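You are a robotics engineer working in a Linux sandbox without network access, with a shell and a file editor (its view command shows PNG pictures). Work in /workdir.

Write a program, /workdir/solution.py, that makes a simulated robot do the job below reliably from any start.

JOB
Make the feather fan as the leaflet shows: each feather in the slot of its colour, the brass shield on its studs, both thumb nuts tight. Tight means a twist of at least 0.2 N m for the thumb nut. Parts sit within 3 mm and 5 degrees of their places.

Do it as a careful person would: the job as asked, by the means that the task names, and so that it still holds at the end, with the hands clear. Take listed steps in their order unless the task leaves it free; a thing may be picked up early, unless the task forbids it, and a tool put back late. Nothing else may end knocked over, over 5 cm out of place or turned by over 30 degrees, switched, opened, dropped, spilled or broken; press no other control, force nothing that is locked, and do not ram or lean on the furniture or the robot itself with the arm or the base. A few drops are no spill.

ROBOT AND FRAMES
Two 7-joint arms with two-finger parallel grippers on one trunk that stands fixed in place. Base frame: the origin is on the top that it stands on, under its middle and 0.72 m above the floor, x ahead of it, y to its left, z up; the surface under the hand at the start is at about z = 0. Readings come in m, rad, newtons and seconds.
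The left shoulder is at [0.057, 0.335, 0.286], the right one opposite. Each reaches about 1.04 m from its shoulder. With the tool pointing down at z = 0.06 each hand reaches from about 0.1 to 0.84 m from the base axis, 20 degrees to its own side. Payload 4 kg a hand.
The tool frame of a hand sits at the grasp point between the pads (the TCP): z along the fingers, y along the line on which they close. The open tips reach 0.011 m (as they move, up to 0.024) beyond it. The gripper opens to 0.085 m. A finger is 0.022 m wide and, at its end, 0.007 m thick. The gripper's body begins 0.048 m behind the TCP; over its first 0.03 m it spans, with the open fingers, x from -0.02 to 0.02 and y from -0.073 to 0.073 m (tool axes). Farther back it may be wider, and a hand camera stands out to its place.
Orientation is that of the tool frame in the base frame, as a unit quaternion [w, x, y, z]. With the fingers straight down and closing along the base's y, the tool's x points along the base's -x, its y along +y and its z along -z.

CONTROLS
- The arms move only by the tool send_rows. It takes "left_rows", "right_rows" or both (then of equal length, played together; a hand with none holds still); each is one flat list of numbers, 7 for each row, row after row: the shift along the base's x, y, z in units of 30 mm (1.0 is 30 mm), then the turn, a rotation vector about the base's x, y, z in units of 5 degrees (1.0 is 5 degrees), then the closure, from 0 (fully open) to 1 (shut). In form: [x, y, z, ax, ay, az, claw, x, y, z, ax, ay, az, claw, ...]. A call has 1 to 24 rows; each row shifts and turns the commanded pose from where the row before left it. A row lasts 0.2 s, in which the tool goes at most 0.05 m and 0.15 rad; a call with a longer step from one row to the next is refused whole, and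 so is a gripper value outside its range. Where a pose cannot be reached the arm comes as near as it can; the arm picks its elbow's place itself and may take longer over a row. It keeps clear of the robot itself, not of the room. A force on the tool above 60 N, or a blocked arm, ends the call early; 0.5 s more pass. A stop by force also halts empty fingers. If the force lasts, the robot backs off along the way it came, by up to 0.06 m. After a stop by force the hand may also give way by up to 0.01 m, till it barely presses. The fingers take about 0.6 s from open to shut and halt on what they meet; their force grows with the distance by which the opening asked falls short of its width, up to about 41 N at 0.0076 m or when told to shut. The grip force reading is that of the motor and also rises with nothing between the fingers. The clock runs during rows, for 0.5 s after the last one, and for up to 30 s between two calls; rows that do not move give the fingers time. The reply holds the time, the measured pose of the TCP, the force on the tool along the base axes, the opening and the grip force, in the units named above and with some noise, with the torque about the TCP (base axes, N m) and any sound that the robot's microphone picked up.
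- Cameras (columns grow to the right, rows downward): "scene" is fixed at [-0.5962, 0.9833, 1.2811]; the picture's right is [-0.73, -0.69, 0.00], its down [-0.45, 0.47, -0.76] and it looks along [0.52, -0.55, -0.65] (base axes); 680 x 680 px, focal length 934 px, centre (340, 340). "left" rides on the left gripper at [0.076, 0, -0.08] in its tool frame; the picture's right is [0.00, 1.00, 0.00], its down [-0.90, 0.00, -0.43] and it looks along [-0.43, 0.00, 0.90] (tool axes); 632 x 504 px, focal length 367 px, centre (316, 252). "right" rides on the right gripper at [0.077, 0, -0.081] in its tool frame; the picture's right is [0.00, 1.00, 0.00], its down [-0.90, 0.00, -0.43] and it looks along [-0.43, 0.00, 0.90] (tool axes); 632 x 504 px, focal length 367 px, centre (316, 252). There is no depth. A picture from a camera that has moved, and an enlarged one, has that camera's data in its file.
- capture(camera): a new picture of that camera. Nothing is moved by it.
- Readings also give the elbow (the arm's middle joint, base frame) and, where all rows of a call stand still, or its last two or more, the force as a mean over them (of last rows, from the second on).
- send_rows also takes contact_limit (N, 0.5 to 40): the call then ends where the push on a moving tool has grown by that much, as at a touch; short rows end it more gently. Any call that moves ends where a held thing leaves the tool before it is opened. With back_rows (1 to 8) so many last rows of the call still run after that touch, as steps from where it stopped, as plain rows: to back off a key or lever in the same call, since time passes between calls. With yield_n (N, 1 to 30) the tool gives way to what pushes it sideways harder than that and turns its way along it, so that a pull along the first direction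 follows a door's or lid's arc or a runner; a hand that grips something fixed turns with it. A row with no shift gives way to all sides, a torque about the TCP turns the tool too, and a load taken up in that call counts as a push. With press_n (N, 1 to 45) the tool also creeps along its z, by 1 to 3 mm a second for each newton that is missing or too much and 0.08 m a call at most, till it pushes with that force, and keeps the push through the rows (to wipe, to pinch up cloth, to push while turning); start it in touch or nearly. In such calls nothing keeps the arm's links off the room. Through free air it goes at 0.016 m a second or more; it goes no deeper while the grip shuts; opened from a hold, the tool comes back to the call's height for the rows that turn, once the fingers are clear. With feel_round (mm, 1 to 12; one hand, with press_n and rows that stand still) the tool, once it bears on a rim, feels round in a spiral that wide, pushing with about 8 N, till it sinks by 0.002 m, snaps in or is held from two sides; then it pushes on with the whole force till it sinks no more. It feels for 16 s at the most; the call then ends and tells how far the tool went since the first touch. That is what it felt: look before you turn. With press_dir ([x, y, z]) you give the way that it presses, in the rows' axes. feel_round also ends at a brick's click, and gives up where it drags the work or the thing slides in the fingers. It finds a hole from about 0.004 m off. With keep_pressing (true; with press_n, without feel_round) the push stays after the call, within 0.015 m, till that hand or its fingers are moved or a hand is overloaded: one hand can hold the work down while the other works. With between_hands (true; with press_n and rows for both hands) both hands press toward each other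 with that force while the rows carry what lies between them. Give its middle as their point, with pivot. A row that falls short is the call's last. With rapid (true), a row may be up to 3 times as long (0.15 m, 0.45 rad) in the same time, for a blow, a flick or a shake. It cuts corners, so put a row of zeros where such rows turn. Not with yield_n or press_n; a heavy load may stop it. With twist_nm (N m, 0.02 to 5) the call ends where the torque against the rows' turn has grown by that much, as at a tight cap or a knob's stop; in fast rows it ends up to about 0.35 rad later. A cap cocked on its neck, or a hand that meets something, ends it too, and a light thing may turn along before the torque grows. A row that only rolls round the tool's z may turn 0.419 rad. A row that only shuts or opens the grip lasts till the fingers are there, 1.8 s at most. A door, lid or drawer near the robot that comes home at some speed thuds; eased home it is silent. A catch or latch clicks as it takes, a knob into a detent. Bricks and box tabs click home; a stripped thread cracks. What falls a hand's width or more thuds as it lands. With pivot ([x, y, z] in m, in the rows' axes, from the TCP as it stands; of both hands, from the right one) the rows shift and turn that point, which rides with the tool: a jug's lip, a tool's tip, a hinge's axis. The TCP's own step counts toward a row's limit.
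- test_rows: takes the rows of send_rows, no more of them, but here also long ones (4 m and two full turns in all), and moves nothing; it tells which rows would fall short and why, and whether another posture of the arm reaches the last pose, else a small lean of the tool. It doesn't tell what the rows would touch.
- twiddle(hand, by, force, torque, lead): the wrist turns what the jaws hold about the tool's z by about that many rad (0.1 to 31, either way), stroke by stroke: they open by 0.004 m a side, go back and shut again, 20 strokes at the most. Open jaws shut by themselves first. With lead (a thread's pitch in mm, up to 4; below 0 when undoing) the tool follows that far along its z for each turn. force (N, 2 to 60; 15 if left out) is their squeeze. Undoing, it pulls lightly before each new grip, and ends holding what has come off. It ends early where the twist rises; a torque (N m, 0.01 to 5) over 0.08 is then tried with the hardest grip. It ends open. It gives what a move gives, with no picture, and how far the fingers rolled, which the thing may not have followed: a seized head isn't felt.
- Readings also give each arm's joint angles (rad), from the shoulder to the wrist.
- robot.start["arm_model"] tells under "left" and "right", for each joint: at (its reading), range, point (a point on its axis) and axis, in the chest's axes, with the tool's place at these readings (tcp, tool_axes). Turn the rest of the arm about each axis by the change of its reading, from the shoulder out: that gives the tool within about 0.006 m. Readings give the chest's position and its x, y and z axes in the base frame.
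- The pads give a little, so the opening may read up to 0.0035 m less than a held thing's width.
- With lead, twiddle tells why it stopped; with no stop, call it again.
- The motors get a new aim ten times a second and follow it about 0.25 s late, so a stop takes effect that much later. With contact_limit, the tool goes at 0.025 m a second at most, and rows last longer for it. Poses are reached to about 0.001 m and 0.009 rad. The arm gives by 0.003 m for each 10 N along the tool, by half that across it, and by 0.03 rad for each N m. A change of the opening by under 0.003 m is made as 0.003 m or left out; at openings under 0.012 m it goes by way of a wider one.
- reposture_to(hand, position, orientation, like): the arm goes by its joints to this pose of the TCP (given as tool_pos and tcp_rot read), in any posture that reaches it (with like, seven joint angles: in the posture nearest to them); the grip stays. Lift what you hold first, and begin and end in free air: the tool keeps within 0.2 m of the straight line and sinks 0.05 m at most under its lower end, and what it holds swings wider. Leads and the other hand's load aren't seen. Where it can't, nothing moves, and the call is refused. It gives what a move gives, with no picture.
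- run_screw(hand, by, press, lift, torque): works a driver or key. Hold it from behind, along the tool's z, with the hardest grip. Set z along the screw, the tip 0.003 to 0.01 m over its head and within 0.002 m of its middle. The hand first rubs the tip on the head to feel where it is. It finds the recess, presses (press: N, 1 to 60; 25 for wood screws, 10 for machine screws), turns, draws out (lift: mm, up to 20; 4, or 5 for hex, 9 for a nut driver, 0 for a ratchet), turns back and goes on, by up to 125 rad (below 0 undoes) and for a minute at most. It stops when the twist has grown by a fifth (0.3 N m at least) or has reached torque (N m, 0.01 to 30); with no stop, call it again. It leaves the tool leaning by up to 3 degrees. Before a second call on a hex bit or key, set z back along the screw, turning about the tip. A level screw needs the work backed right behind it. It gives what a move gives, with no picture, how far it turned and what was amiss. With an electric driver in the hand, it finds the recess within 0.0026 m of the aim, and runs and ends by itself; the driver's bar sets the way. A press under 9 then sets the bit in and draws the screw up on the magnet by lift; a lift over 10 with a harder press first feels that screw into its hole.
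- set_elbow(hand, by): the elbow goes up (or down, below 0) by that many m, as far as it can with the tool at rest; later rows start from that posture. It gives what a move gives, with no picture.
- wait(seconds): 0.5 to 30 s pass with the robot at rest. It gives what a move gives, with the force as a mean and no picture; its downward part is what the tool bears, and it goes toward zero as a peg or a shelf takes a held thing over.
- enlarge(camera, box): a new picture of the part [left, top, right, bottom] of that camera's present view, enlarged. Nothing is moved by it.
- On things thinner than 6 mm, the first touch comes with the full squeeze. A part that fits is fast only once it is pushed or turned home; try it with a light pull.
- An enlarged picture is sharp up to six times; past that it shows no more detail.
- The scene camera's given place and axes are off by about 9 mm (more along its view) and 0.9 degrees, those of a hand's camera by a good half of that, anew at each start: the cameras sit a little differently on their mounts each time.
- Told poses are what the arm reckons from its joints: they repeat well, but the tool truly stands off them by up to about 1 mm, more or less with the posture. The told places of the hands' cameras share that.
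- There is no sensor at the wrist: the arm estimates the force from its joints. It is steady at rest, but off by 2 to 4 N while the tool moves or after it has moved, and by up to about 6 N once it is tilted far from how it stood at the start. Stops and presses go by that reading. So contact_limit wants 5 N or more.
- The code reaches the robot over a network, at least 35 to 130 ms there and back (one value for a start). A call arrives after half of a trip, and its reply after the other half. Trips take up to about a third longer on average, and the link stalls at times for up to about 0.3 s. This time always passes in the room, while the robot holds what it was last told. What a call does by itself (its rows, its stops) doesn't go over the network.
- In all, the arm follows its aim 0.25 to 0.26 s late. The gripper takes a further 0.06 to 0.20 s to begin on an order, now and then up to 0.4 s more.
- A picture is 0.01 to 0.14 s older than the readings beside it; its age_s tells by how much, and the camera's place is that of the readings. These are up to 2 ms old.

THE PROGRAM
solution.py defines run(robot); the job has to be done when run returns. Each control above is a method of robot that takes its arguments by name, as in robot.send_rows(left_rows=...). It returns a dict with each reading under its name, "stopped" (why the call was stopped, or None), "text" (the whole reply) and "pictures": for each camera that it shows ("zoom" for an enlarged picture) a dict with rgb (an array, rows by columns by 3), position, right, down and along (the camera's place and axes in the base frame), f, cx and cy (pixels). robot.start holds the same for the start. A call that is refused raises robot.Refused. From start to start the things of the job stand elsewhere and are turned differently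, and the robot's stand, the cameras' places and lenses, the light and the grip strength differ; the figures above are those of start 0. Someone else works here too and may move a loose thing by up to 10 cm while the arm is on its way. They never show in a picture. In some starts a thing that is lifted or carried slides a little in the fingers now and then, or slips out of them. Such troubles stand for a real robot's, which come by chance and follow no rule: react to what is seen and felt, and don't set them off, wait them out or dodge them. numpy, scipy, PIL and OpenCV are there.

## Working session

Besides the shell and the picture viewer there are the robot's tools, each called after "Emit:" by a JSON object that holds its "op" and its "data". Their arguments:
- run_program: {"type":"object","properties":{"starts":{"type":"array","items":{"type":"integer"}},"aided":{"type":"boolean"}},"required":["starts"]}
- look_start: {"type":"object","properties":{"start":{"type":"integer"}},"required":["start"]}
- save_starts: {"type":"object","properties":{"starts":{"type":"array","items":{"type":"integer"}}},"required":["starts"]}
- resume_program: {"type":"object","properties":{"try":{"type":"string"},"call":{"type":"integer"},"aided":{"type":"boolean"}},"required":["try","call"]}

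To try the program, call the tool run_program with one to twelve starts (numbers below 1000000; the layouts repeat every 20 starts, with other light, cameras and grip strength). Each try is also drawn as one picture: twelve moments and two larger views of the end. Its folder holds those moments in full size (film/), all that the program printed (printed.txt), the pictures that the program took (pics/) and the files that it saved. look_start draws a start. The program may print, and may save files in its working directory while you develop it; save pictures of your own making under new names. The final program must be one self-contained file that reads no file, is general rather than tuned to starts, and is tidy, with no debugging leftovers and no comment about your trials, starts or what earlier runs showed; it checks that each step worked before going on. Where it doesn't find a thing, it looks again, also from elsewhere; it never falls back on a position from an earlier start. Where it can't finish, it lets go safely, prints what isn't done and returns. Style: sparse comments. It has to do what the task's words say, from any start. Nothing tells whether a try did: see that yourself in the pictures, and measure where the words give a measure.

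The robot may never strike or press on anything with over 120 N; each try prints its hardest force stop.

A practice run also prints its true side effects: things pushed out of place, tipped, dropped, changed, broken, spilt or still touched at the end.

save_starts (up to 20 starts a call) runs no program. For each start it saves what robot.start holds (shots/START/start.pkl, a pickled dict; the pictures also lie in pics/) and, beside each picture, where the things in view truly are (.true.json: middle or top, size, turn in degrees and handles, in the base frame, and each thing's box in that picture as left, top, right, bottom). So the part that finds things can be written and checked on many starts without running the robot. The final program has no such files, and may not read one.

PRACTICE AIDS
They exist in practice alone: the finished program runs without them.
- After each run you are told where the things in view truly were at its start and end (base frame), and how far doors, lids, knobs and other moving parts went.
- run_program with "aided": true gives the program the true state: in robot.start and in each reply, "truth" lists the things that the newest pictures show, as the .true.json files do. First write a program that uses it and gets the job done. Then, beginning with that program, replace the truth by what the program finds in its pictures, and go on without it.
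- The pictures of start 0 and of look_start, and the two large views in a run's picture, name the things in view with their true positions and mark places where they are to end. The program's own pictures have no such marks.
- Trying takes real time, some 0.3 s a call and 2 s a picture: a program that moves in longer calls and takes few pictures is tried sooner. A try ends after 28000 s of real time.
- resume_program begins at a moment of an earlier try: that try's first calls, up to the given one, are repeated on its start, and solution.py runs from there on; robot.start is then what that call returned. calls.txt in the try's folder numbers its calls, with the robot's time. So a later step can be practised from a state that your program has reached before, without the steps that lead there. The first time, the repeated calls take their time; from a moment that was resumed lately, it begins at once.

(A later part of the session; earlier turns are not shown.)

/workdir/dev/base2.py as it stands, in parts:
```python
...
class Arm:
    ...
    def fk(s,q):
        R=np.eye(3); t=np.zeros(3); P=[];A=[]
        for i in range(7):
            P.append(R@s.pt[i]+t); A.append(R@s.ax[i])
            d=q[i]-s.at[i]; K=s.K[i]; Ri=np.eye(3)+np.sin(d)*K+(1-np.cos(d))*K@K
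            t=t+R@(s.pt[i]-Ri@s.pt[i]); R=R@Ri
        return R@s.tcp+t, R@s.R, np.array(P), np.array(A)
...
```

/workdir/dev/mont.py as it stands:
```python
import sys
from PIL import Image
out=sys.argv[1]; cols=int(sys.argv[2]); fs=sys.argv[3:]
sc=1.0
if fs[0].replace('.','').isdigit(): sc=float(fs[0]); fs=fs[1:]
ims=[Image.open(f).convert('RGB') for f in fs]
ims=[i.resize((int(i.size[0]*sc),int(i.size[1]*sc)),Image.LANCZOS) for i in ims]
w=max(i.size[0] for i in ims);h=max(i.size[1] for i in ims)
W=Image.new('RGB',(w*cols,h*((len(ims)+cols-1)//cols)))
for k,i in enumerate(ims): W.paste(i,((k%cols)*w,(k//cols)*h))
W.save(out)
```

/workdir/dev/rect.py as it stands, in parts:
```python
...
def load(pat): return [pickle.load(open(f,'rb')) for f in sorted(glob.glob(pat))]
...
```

View /workdir/pics/m.png

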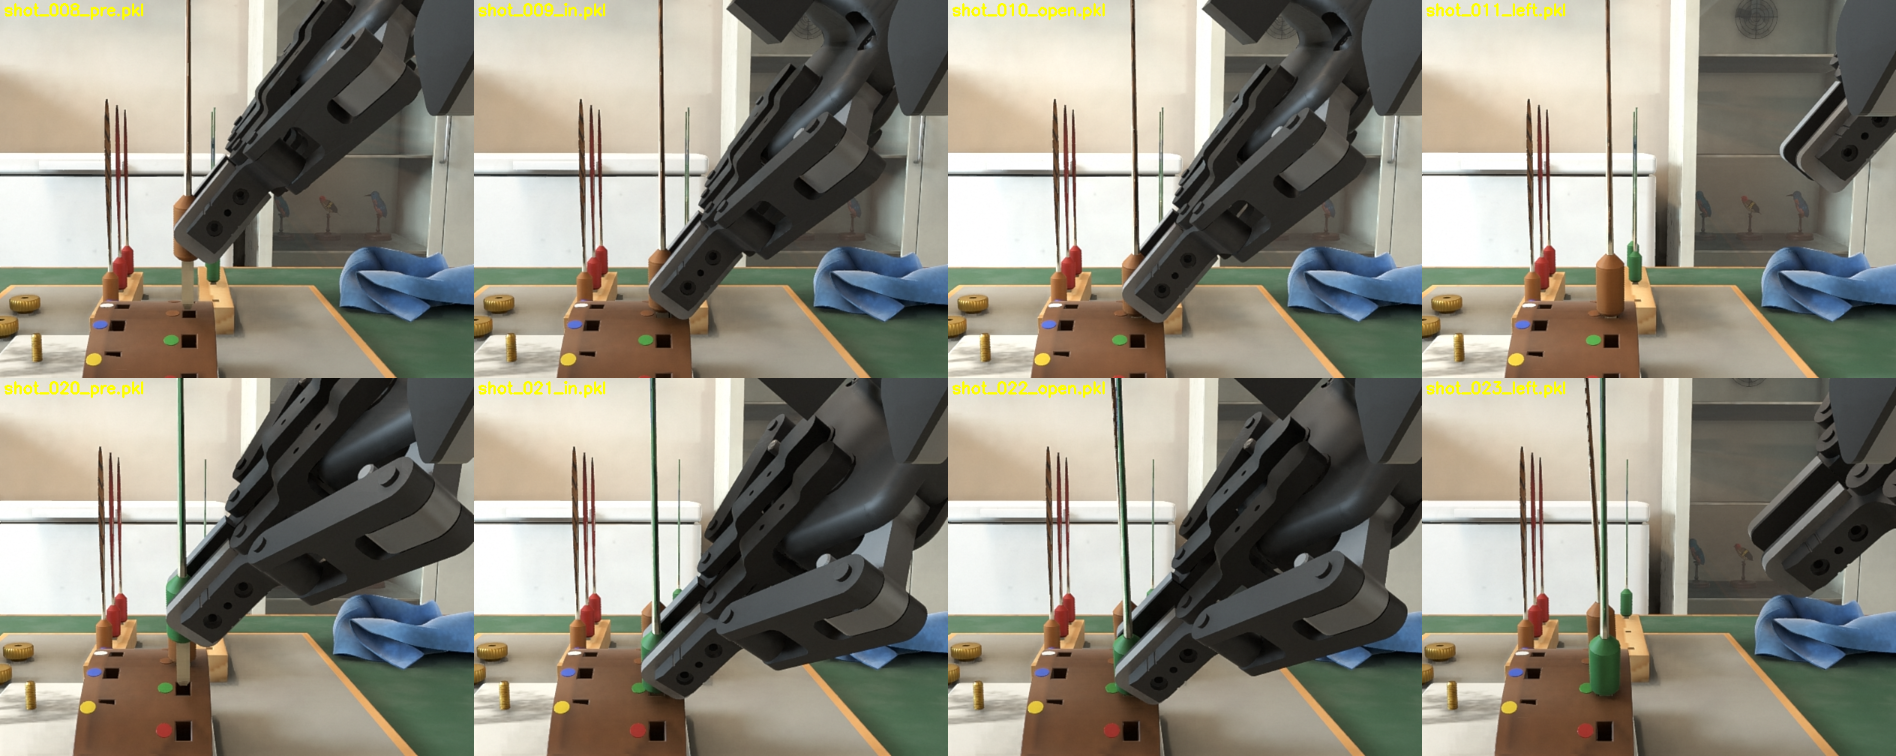

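```bash
cd /workdir
cd dev; cat > ctl.py <<'EOF'
from kin import *
import re,glob
np.set_printoptions(precision=2,suppress=True,linewidth=160)
st=pickle.load(open('/workdir/shots/2/start.pkl','rb'))
ARM={h:Arm(st,h) for h in ('left','right')}
D=[]
for f in sorted(glob.glob('../runs/00[4-9]_start2/printed.txt')):
    last={h:np.array(st[h+'_joint angles']) for h in ARM}
    for l in open(f):
        m=re.match(r'move (\w+) .* q (\[.*\]) t',l)
        if m:
            q=np.array(eval(m[2])); h=m[1]
            if last[h] is not None: D.append((h,last[h],q))
            last[h]=q
        m=re.match(r'repost (\w+) \[.*?\] (\[.*\])',l)
        if m: last[m[1]]=np.array(eval(m[2]))
        if l.startswith('left_joint'): last['left']=np.array(eval(l.split(':')[1]))
def sim(h,q0,q1,W):
    a=ARM[h]; p0,R0=a.fk(q0)[:2]; p1,R1=a.fk(q1)[:2]; w=Rot.from_matrix(R1@R0.T).as_rotvec(); q=q0.copy(); n=25
    for i in range(1,n+1):
        p=p0+(p1-p0)*i/n; R=Rot.from_rotvec(w*i/n).as_matrix()@R0
        for k in range(2):
            pp,RR,P,A=a.fk(q); e=np.r_[p-pp,Rot.from_matrix(R@RR.T).as_rotvec()]
            J=np.r_[np.cross(A,pp-P).T,A.T]*W
            q=q+W*(J.T@np.linalg.solve(J@J.T+1e-8*np.eye(6),e))
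    return q
for h,q0,q1 in D:
    if abs(q1-q0).max()<0.3: continue
    q=sim(h,q0,q1,np.ones(7)); print(h[0],q0,q1-q0,'err',q-q1)
EOF
python3 ctl.py
```

```text
r [-0.14  0.33 -0.82  1.43  0.24  1.48  2.47] [ 0.07 -0.74  0.65  0.93 -0.27 -0.91  0.6 ] err [-0.24 -0.02 -0.13 -0.   -0.21  0.02  0.25]
l [-0.52  0.43 -1.31  1.53  0.42  1.5   2.34] [ 0.45  0.06  0.17  0.4   0.09 -0.44 -0.5 ] err [-0.  0. -0. -0.  0.  0. -0.]
l [-0.05  0.41 -1.19  2.02  0.45  1.01  1.78] [ 1.04  0.15  0.62  0.45  1.   -0.19 -1.5 ] err [-0.05  0.02 -0.08 -0.    0.    0.05 -0.01]
l [ 0.99  0.56 -0.58  2.47  1.45  0.82  0.28] [-1.21 -0.15 -0.92 -0.52 -1.    0.37  1.42] err [ 0.24 -0.25  0.5   0.   -0.3  -0.1   0.36]
l [-0.22  0.42 -1.5   1.96  0.45  1.19  1.7 ] [-0.97  0.38 -0.81  0.32  0.11  0.29  0.11] err [-0.02 -0.01  0.   -0.   -0.   -0.01  0.02]
l [-1.2   0.8  -2.31  2.28  0.56  1.48  1.8 ] [ 0.5   0.38  0.1   0.26  0.27  0.1  -0.63] err [-0.32 -0.39  0.27 -0.   -0.02 -0.44  0.48]
r [-0.08 -0.41 -0.17  2.36 -0.03  0.57  3.07] [ 0.4   0.11  0.22 -0.07  0.05  0.57 -0.2 ] err [-0.38 -0.   -0.26 -0.01 -0.09  0.    0.17]
r [ 0.32 -0.3   0.05  2.29  0.02  1.15  2.86] [-0.43  0.23 -0.37  0.24 -0.05 -0.47  0.09] err [ 0.42 -0.01  0.39  0.01  0.04 -0.   -0.06]
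r [-0.14  0.33 -0.82  1.43  0.24  1.48  2.47] [-0.02 -0.37  0.57  0.33 -0.25 -0.06  0.59] err [-0.45  0.   -0.43 -0.01 -0.02  0.    0.03]
l [-0.52  0.43 -1.31  1.53  0.42  1.5   2.34] [ 0.39  0.08  0.13  0.01  0.06 -0.09 -0.28] err [-0.    0.   -0.01 -0.    0.    0.   -0.  ]
l [-0.12  0.51 -1.18  1.53  0.48  1.42  2.06] [ 0.1   0.02  0.08  0.44  0.09 -0.43 -0.27] err [-0.  0. -0. -0.  0.  0. -0.]
l [-0.03  0.54 -1.1   1.97  0.57  0.99  1.79] [-0.03  0.33  0.05 -0.3  -0.09  0.26  0.24] err [-0.  0. -0. -0.  0.  0. -0.]
l [ 0.1   0.86 -1.04  1.66  0.45  1.2   1.91] [-0.21 -0.36  0.11  0.28 -0.16 -0.3  -0.5 ] err [-0.  0. -0. -0.  0.  0. -0.]
l [-0.1   0.5  -0.94  1.94  0.29  0.91  1.41] [ 0.12 -0.18  0.21  0.14 -0.15 -0.2  -0.64] err [-0.  0. -0. -0.  0.  0. -0.]
l [ 0.02  0.33 -0.73  2.08  0.13  0.7   0.77] [ 0.47  0.18  0.17 -0.29  0.26  0.4  -0.41] err [-0.  0. -0. -0.  0.  0. -0.]
l [ 0.48  0.5  -0.56  1.79  0.39  1.1   0.36] [-0.06 -0.14  0.15  0.15 -0.2  -0.23 -0.51] err [-0.  0. -0. -0.  0.  0. -0.]
l [ 0.42  0.36 -0.41  1.94  0.19  0.88 -0.15] [ 0.85 -0.11  0.67  0.37  0.36 -0.42 -1.35] err [-0.22  0.   -0.27 -0.01  0.13  0.04 -0.14]
l [ 1.27  0.26  0.26  2.31  0.55  0.45 -1.5 ] [-0.81  0.26 -0.41 -0.61 -0.63  0.69  0.95] err [ 0.09 -0.01  0.13  0.   -0.06  0.01  0.06]
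l [ 0.46  0.52 -0.15  1.7  -0.09  1.14 -0.55] [-0.02 -0.07  0.01 -0.36  0.01  0.43 -0.01] err [-0.  0. -0. -0.  0. -0. -0.]
l [ 0.44  0.45 -0.14  1.34 -0.08  1.58 -0.56] [-0.46  0.28  0.14 -0.31  0.09  0.48  0.58] err [-0.02  0.   -0.04 -0.    0.02  0.   -0.02]
l [-0.02  0.72  0.    1.03  0.01  2.05  0.02] [-0.02  0.15  0.01  0.28  0.02 -0.39  0.02] err [-0.  0. -0. -0.  0.  0. -0.]
l [-0.05  0.91  0.    1.42  0.03  1.51  0.04] [ 0.01  0.26  0.02 -0.32 -0.    0.41  0.  ] err [ 0. -0.  0.  0. -0. -0.  0.]
r [-0.14  0.33 -0.82  1.43  0.24  1.48  2.47] [-0.37 -0.34  0.06  0.3  -0.25 -0.07  0.42] err [ 0.01 -0.    0.01  0.    0.    0.   -0.  ]
r [-0.52 -0.01 -0.76  1.73 -0.01  1.42  2.9 ] [ 3.14 -1.55  1.37  0.24  1.17 -0.13  0.17] err [-2.97  1.77 -1.03 -0.03 -2.3  -0.02  2.13]
l [-0.6   0.39 -1.35  1.62  0.39  1.44  2.35] [ 0.22 -0.16  0.44  0.   -0.21 -0.06 -1.35] err [-0.01  0.01 -0.02 -0.    0.01  0.   -0.01]
l [-0.37  0.23 -0.91  1.62  0.18  1.38  1.01] [ 0.19 -0.05  0.27  0.   -0.08 -0.01 -1.31] err [-0.02  0.   -0.03 -0.    0.01  0.   -0.01]
l [-0.15  0.18 -0.62  1.62  0.11  1.37 -0.48] [-0.01  0.72  0.13 -0.54  0.11  0.46  0.19] err [ 0.01 -0.    0.02  0.   -0.01 -0.    0.01]
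l [-0.16  0.89 -0.49  1.09  0.22  1.84 -0.29] [-0.06  0.   -0.    0.43  0.03 -0.41 -0.05] err [ 0.   -0.    0.01  0.   -0.   -0.    0.  ]
l [-0.24  0.85 -0.51  1.61  0.24  1.39 -0.36] [-0.02 -0.22 -0.06 -0.19 -0.1   0.39  0.03] err [-0.  0. -0. -0.  0.  0. -0.]
l [-0.27  0.63 -0.57  1.42  0.15  1.78 -0.33] [ 0.4   0.2   0.   -0.15 -0.09 -0.13 -0.34] err [-0.    0.   -0.01 -0.    0.    0.   -0.  ]
r [ 2.62 -1.56  0.62  1.97  1.16  1.28  3.07] [ 0.14 -0.41 -0.13  0.2   0.26  0.25 -0.  ] err [-0.19  0.12  0.27  0.01 -0.07 -0.29  0.06]
l [ 0.04  0.73 -0.03  1.15 -0.03  1.87 -0.07] [ 0.    0.13  0.    0.21  0.01 -0.33  0.01] err [-0.  0. -0. -0.  0. -0. -0.]
r [-0.14  0.33 -0.82  1.43  0.24  1.48  2.47] [-1.11  0.3  -1.15  0.31  0.33  0.17 -0.07] err [ 0.53 -0.67  1.35  0.01 -0.6  -0.23  0.85]
l [ 0.05  0.92 -0.02  0.98 -0.02  1.91 -0.06] [-0.   -0.04 -0.01  0.5  -0.01 -0.47  0.  ] err [-0.  0. -0. -0.  0. -0. -0.]
l [ 0.04  0.88 -0.02  1.26 -0.02  1.66 -0.06] [ 0.42  0.1  -0.03 -0.21 -0.14  0.09 -0.48] err [-0.  0. -0. -0.  0. -0. -0.]
l [ 0.48  0.93 -0.06  1.21 -0.17  1.63 -0.54] [-0.03  0.08  0.01 -0.32  0.01  0.25  0.01] err [-0.  0. -0. -0.  0. -0. -0.]
l [ 0.45  1.01 -0.05  0.89 -0.16  1.88 -0.54] [-0.49 -0.09  0.04  0.09  0.2   0.02  0.57] err [-0.  0. -0. -0.  0.  0. -0.]
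l [-0.04  0.92 -0.01  0.98  0.04  1.9   0.04] [-0.01 -0.04 -0.01  0.5   0.   -0.46 -0.01] err [-0.  0. -0. -0.  0.  0. -0.]
l [-0.05  0.87 -0.01  1.27  0.04  1.66  0.04] [ 0.09  0.02 -0.21  0.12 -0.34 -0.17 -0.01] err [-0.  0. -0. -0.  0. -0. -0.]
l [ 0.05  0.92 -0.22  1.24 -0.3   1.61 -0.  ] [-0.19  0.02  0.22 -0.3   0.39  0.31  0.14] err [-0.  0. -0. -0.  0.  0. -0.]
l [-0.14  0.93  0.    0.95  0.09  1.92  0.14] [-0.03 -0.04 -0.    0.51  0.01 -0.47 -0.03] err [-0.  0. -0. -0.  0.  0. -0.]
l [-0.15  0.89  0.    1.23  0.09  1.68  0.13] [ 0.41  0.   -0.15  0.02 -0.31 -0.09 -0.41] err [-0.  0. -0. -0.  0. -0. -0.]
r [-0.03  0.15 -0.    2.13 -0.99  1.16 -0.98] [-0.03  0.38 -0.05  0.21 -0.38 -0.2   0.65] err [ 0. -0.  0.  0. -0.  0.  0.]
l [ 0.04  0.93 -0.02  0.98 -0.03  1.9  -0.06] [ 0.01 -0.04 -0.01  0.5   0.01 -0.47  0.  ] err [ 0. -0.  0.  0. -0.  0.  0.]
l [ 0.05  0.88 -0.02  1.27 -0.02  1.66 -0.06] [ 0.42  0.11 -0.03 -0.22 -0.14  0.1  -0.47] err [-0.  0. -0. -0.  0. -0. -0.]
l [ 0.49  0.93 -0.06  1.2  -0.17  1.66 -0.55] [-0.04  0.1   0.01 -0.32  0.01  0.23  0.01] err [-0.  0. -0. -0.  0. -0. -0.]
l [ 0.45  1.02 -0.04  0.88 -0.16  1.88 -0.53] [-0.5  -0.1   0.04  0.1   0.19  0.02  0.58] err [-0.  0. -0. -0.  0.  0. -0.]
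l [-0.05  0.92 -0.    0.98  0.03  1.9   0.04] [-0.   -0.03 -0.01  0.49  0.01 -0.46 -0.02] err [-0.  0. -0. -0.  0.  0. -0.]
l [-0.05  0.88 -0.01  1.27  0.03  1.66  0.04] [ 0.67  0.29  0.02 -0.54 -0.15  0.35 -0.8 ] err [-0.  0. -0. -0.  0. -0. -0.]
```

```bash
cd /workdir; python3 dev/mont.py pics/m.png 2 1.4 shots/0/pics/000_scene.png shots/11/pics/000_scene.png; cat shots/0/pics/000_scene.json shots/11/pics/000_scene.json; python3 -c "
import json
for t in json.load(open('shots/11/pics/000_scene.true.json'))['things']:
    if 'board' in t['name'] or 'leaf' in t['name']: print(t)"
```

```text
{"position": [-0.5962, 0.9833, 1.2811], "right": [-0.7262, -0.6875, 0.0], "down": [-0.4463, 0.4714, -0.7606], "along": [0.5229, -0.5524, -0.6492], "f": 934.1, "cx": 340.0, "cy": 340.0, "age_s": 0.105}{"position": [-1.0762, -1.3956, 1.2535], "right": [0.698, -0.7161, 0.0], "down": [-0.3431, -0.3345, -0.8777], "along": [0.6285, 0.6127, -0.4792], "f": 934.1, "cx": 340.0, "cy": 340.0, "age_s": 0.047}{'name': 'feather board', 'centre': [0.33, 0.0, 0.016], 'size': [0.9, 0.32, 0.031], 'yaw': -90.0, 'tilt': 0, 'foot_top_z': [0.0, 0.031], 'box': [181, 325, 520, 521]}
{'name': 'feather fan leaflet', 'centre': [0.595, -0.3, 0.133], 'size': [0.42, 0.193, 0.265], 'yaw': -90.0, 'tilt': 0, 'foot_top_z': [0.0, 0.265], 'box': [405, 286, 597, 467]}
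```

View /workdir/pics/m.png

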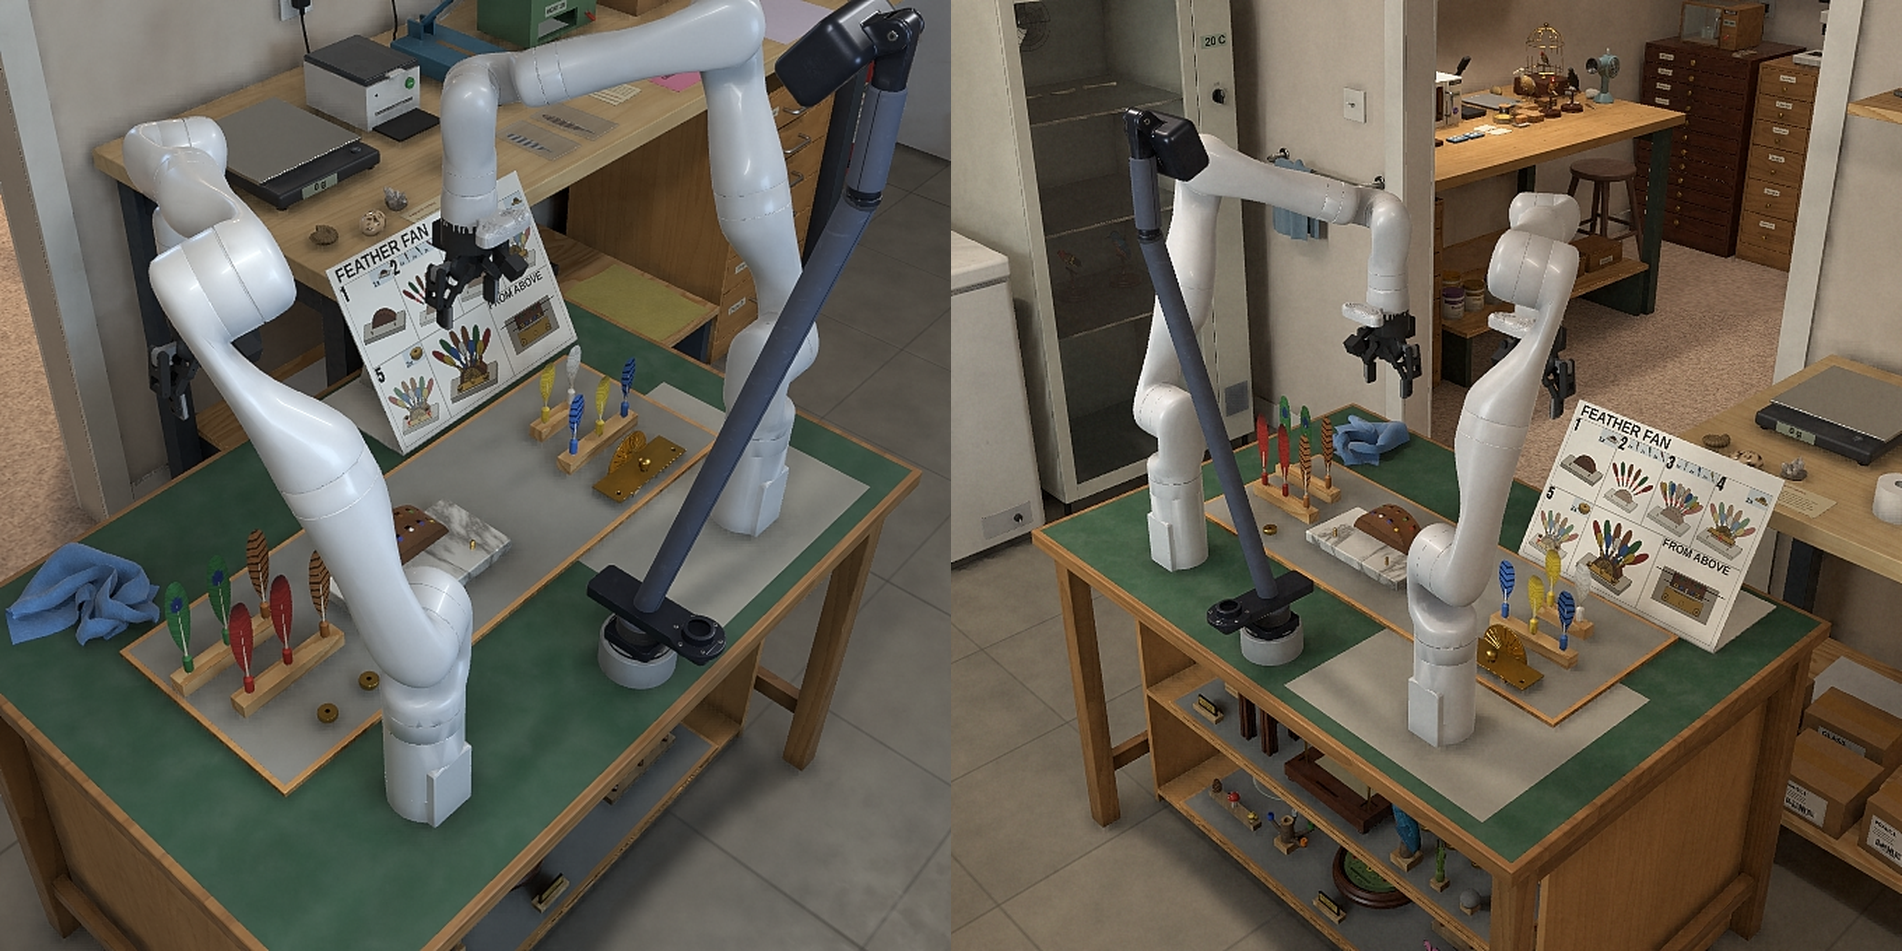

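```bash
cd /workdir; ls dev runs; cat dev/base2.py
```

```text
dev:
ba.py
base.py
base2.py
cal2.pkl
ctl.py
kin.py
mont.py
r2.py
reach.py
rect.py

runs:
002_start1
003_start0
004_start2
005_start2
006_start2
007_start2
008_start2
009_start2
import numpy as np
from scipy.spatial.transform import Rotation as Rot

DOWN = np.array([[-1., 0, 0], [0, 1, 0], [0, 0, -1]])

def rot(axis, deg):
    a = np.zeros(3); a['xyz'.index(axis)] = np.radians(deg)
    return Rot.from_rotvec(a).as_matrix()

def qmat(q):
    return Rot.from_quat([q[1], q[2], q[3], q[0]]).as_matrix()

class Bot:
    def __init__(s, robot):
        s.r = robot; s.last = robot.start
        s.claw = {h: float(np.clip(1 - robot.start[h + '_opening'] / 0.085, 0, 1)) for h in ('left', 'right')}
    def pose(s, h):
        return np.array(s.last[h + '_tool_pos']), qmat(s.last[h + '_tcp_rot'])
    def rows(s, h, p, R, claw=None, step=0.04, ang=0.13):
        p0, R0 = s.pose(h)
        d = np.array(p) - p0; w = Rot.from_matrix(R @ R0.T).as_rotvec()
        n = max(1, int(np.ceil(max(np.linalg.norm(d) / step, np.linalg.norm(w) / ang))))
        c = s.claw[h] if claw is None else claw
        return [list(d / n / 0.03) + list(w / n / np.radians(5)) + [c]] * n
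    def send(s, h, rows, **kw):
        for i in range(0, len(rows), 24):
            s.last = s.r.send_rows(**{h + '_rows': [float(x) for r in rows[i:i + 24] for x in r]}, **kw)
            if s.last['stopped']: print('stopped', s.last['stopped']); break
        s.claw[h] = rows[-1][6]
        return s.last
    def move(s, h, p, R=DOWN, claw=None, step=0.04, ang=0.13, **kw):
        r = s.send(h, s.rows(h, p, R, claw, step, ang), **kw)
        p1, R1 = s.pose(h)
        print('move', h, np.round(p, 4), 'err mm', np.round((p1 - p) * 1000, 1), 'deg', np.round(np.degrees(Rot.from_matrix(R1 @ R.T).as_rotvec()), 2), 'F', r[h + '_force'], 'q', r[h + '_joint angles'], 't', r['clock'])
        return r

def grasp(psi, th, phi=0):
    u = np.array([0, 0, 1.]); a = rot('z', psi) @ np.array([1., 0, 0])
    th = np.radians(th); z = np.sin(th) * a - np.cos(th) * u; x = -np.cos(th) * a - np.sin(th) * u
    return rot('x', -phi) @ np.c_[x, np.cross(z, x), z]

def quat(R):
    q = Rot.from_matrix(R).as_quat(); return [float(q[3]), float(q[0]), float(q[1]), float(q[2])]

import pickle
class Log:
    def __init__(s, b): s.b = b; s.n = 0
    def shot(s, cam, tag, box=None):
        r = s.b.r.capture(camera=cam) if box is None else s.b.r.enlarge(camera=cam, box=[int(v) for v in box])
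        p = list(r['pictures'].values())[0]
        pickle.dump(dict(pic=p, read={k: v for k, v in s.b.last.items() if k not in ('pictures',)}, cam=cam, truth=r.get('truth')), open(f'shot_{s.n:03d}_{tag}.pkl', 'wb')); s.n += 1
        return p
def project(p, X):
    d = np.array(X) - p['position']; z = d @ p['along']
    return np.stack([p['cx'] + p['f'] * (d @ p['right']) / z, p['cy'] + p['f'] * (d @ p['down']) / z], -1)

def look(b, h, target, dist, R):
    cam = np.array(target) - dist * (R @ np.array([-0.43, 0, 0.903]))
    return b.move(h, cam - R @ np.array([0.076, 0, -0.08]), R)

def still(b, h, n=2):
    return b.send(h, [[0, 0, 0, 0, 0, 0, b.claw[h]]] * n)

def grip(b, h, c):
    r = b.send(h, [[0, 0, 0, 0, 0, 0, c]])
    print('grip', c, r[h + '_opening'], r[h + '_grasp_force'], r[h + '_force'], r['clock']); return r

def skew(a): return np.array([[0,-a[2],a[1]],[a[2],0,-a[0]],[-a[1],a[0],0]])
class Arm:
    def __init__(s, start, h):
        m = start['arm_model'][h]; c = np.array(start['chest position'])
        s.at=np.array(m['at']); s.lim=np.array(m['range']); s.pt=np.array(m['point'])+c
        s.ax=np.array(m['axis']); s.ax/=np.linalg.norm(s.ax,axis=1)[:,None]
        s.tcp=np.array(m['tcp'])+c; s.R=np.array(m['tool_axes']).T
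        s.K=[skew(a) for a in s.ax]
    def fk(s,q):
        R=np.eye(3); t=np.zeros(3); P=[];A=[]
        for i in range(7):
            P.append(R@s.pt[i]+t); A.append(R@s.ax[i])
            d=q[i]-s.at[i]; K=s.K[i]; Ri=np.eye(3)+np.sin(d)*K+(1-np.cos(d))*K@K
            t=t+R@(s.pt[i]-Ri@s.pt[i]); R=R@Ri
        return R@s.tcp+t, R@s.R, np.array(P), np.array(A)
    def ik(s,p,R,q,it=60):
        q=np.array(q,float)
        for k in range(it):
            p1,R1,P,A=s.fk(q)
            e=np.r_[p-p1,0.3*Rot.from_matrix(R@R1.T).as_rotvec()]
            if np.linalg.norm(e)<1e-4: return q
            J=np.r_[np.cross(A,p1-P).T,0.3*A.T]
            dq=J.T@np.linalg.solve(J@J.T+1e-4*np.eye(6),e)
            free=~(((q<=s.lim[:,0]+1e-6)&(dq<0))|((q>=s.lim[:,1]-1e-6)&(dq>0)))
            if not free.all():
                J=J*free; dq=J.T@np.linalg.solve(J@J.T+1e-4*np.eye(6),e)
            dq*=min(1,0.4/(np.abs(dq).max()+1e-12))
            q=np.clip(q+dq,s.lim[:,0],s.lim[:,1])
        return None

def fine(b, h, p, R, n=4, tol=0.0003):
    for i in range(n):
        p1, R1 = b.pose(h); e = np.linalg.norm(p1 - p); a = np.linalg.norm(Rot.from_matrix(R1 @ R.T).as_rotvec())
        if e < tol and a < 0.006: break
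        b.send(h, b.rows(h, p, R) + [[0, 0, 0, 0, 0, 0, b.claw[h]]])
        p1, R1 = b.pose(h)
        print('  fine', np.round((p1 - p) * 1000, 1), np.round(np.degrees(Rot.from_matrix(R1 @ R.T).as_rotvec()), 2), b.last['clock'])

def hold(seat, psi, th, phi=0, top=0.027, e=0.011):
    R = grasp(psi, th, phi); u = rot('x', -phi)[:, 2]
    return np.array(seat) + top * u - R @ np.array([-0.011, 0, 0.024 - e]), R, u

def repost(b, A, h, p, R, like):
    q = A[h].ik(np.array(p), R, like)
    b.last = b.r.reposture_to(hand=h, position=[float(v) for v in p], orientation=quat(R), like=[float(v) for v in q])
    print('repost', h, np.round(q, 2), b.last[h + '_joint angles'], b.last['clock'], b.last['stopped'])
def tr(b, name):
    print([(t['centre'], t['yaw'], t['tilt']) for t in b.r.capture(camera='scene')['truth'] if name in t['name']])

def best_q(A, h, p, R, n=30):
    rng = np.random.default_rng(0); a = A[h]; out = []
    for i in range(n):
        q = a.ik(np.array(p), R, rng.uniform(a.lim[:, 0], a.lim[:, 1]) * [0.5, 0.3, 0.3, 0.5, 0.5, 0.5, 0.9] + [0, 0.3, 0, 1, 0, 0.5, 0])
        if q is None: continue
        m = np.minimum(q - a.lim[:, 0], a.lim[:, 1] - q).min()
        out.append((a.fk(q)[2][3][2] + min(m, 0.4) - 0.03 * abs(q[[0, 2, 4]]).sum(), q))
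    return max(out, key=lambda x: x[0])[1]
```

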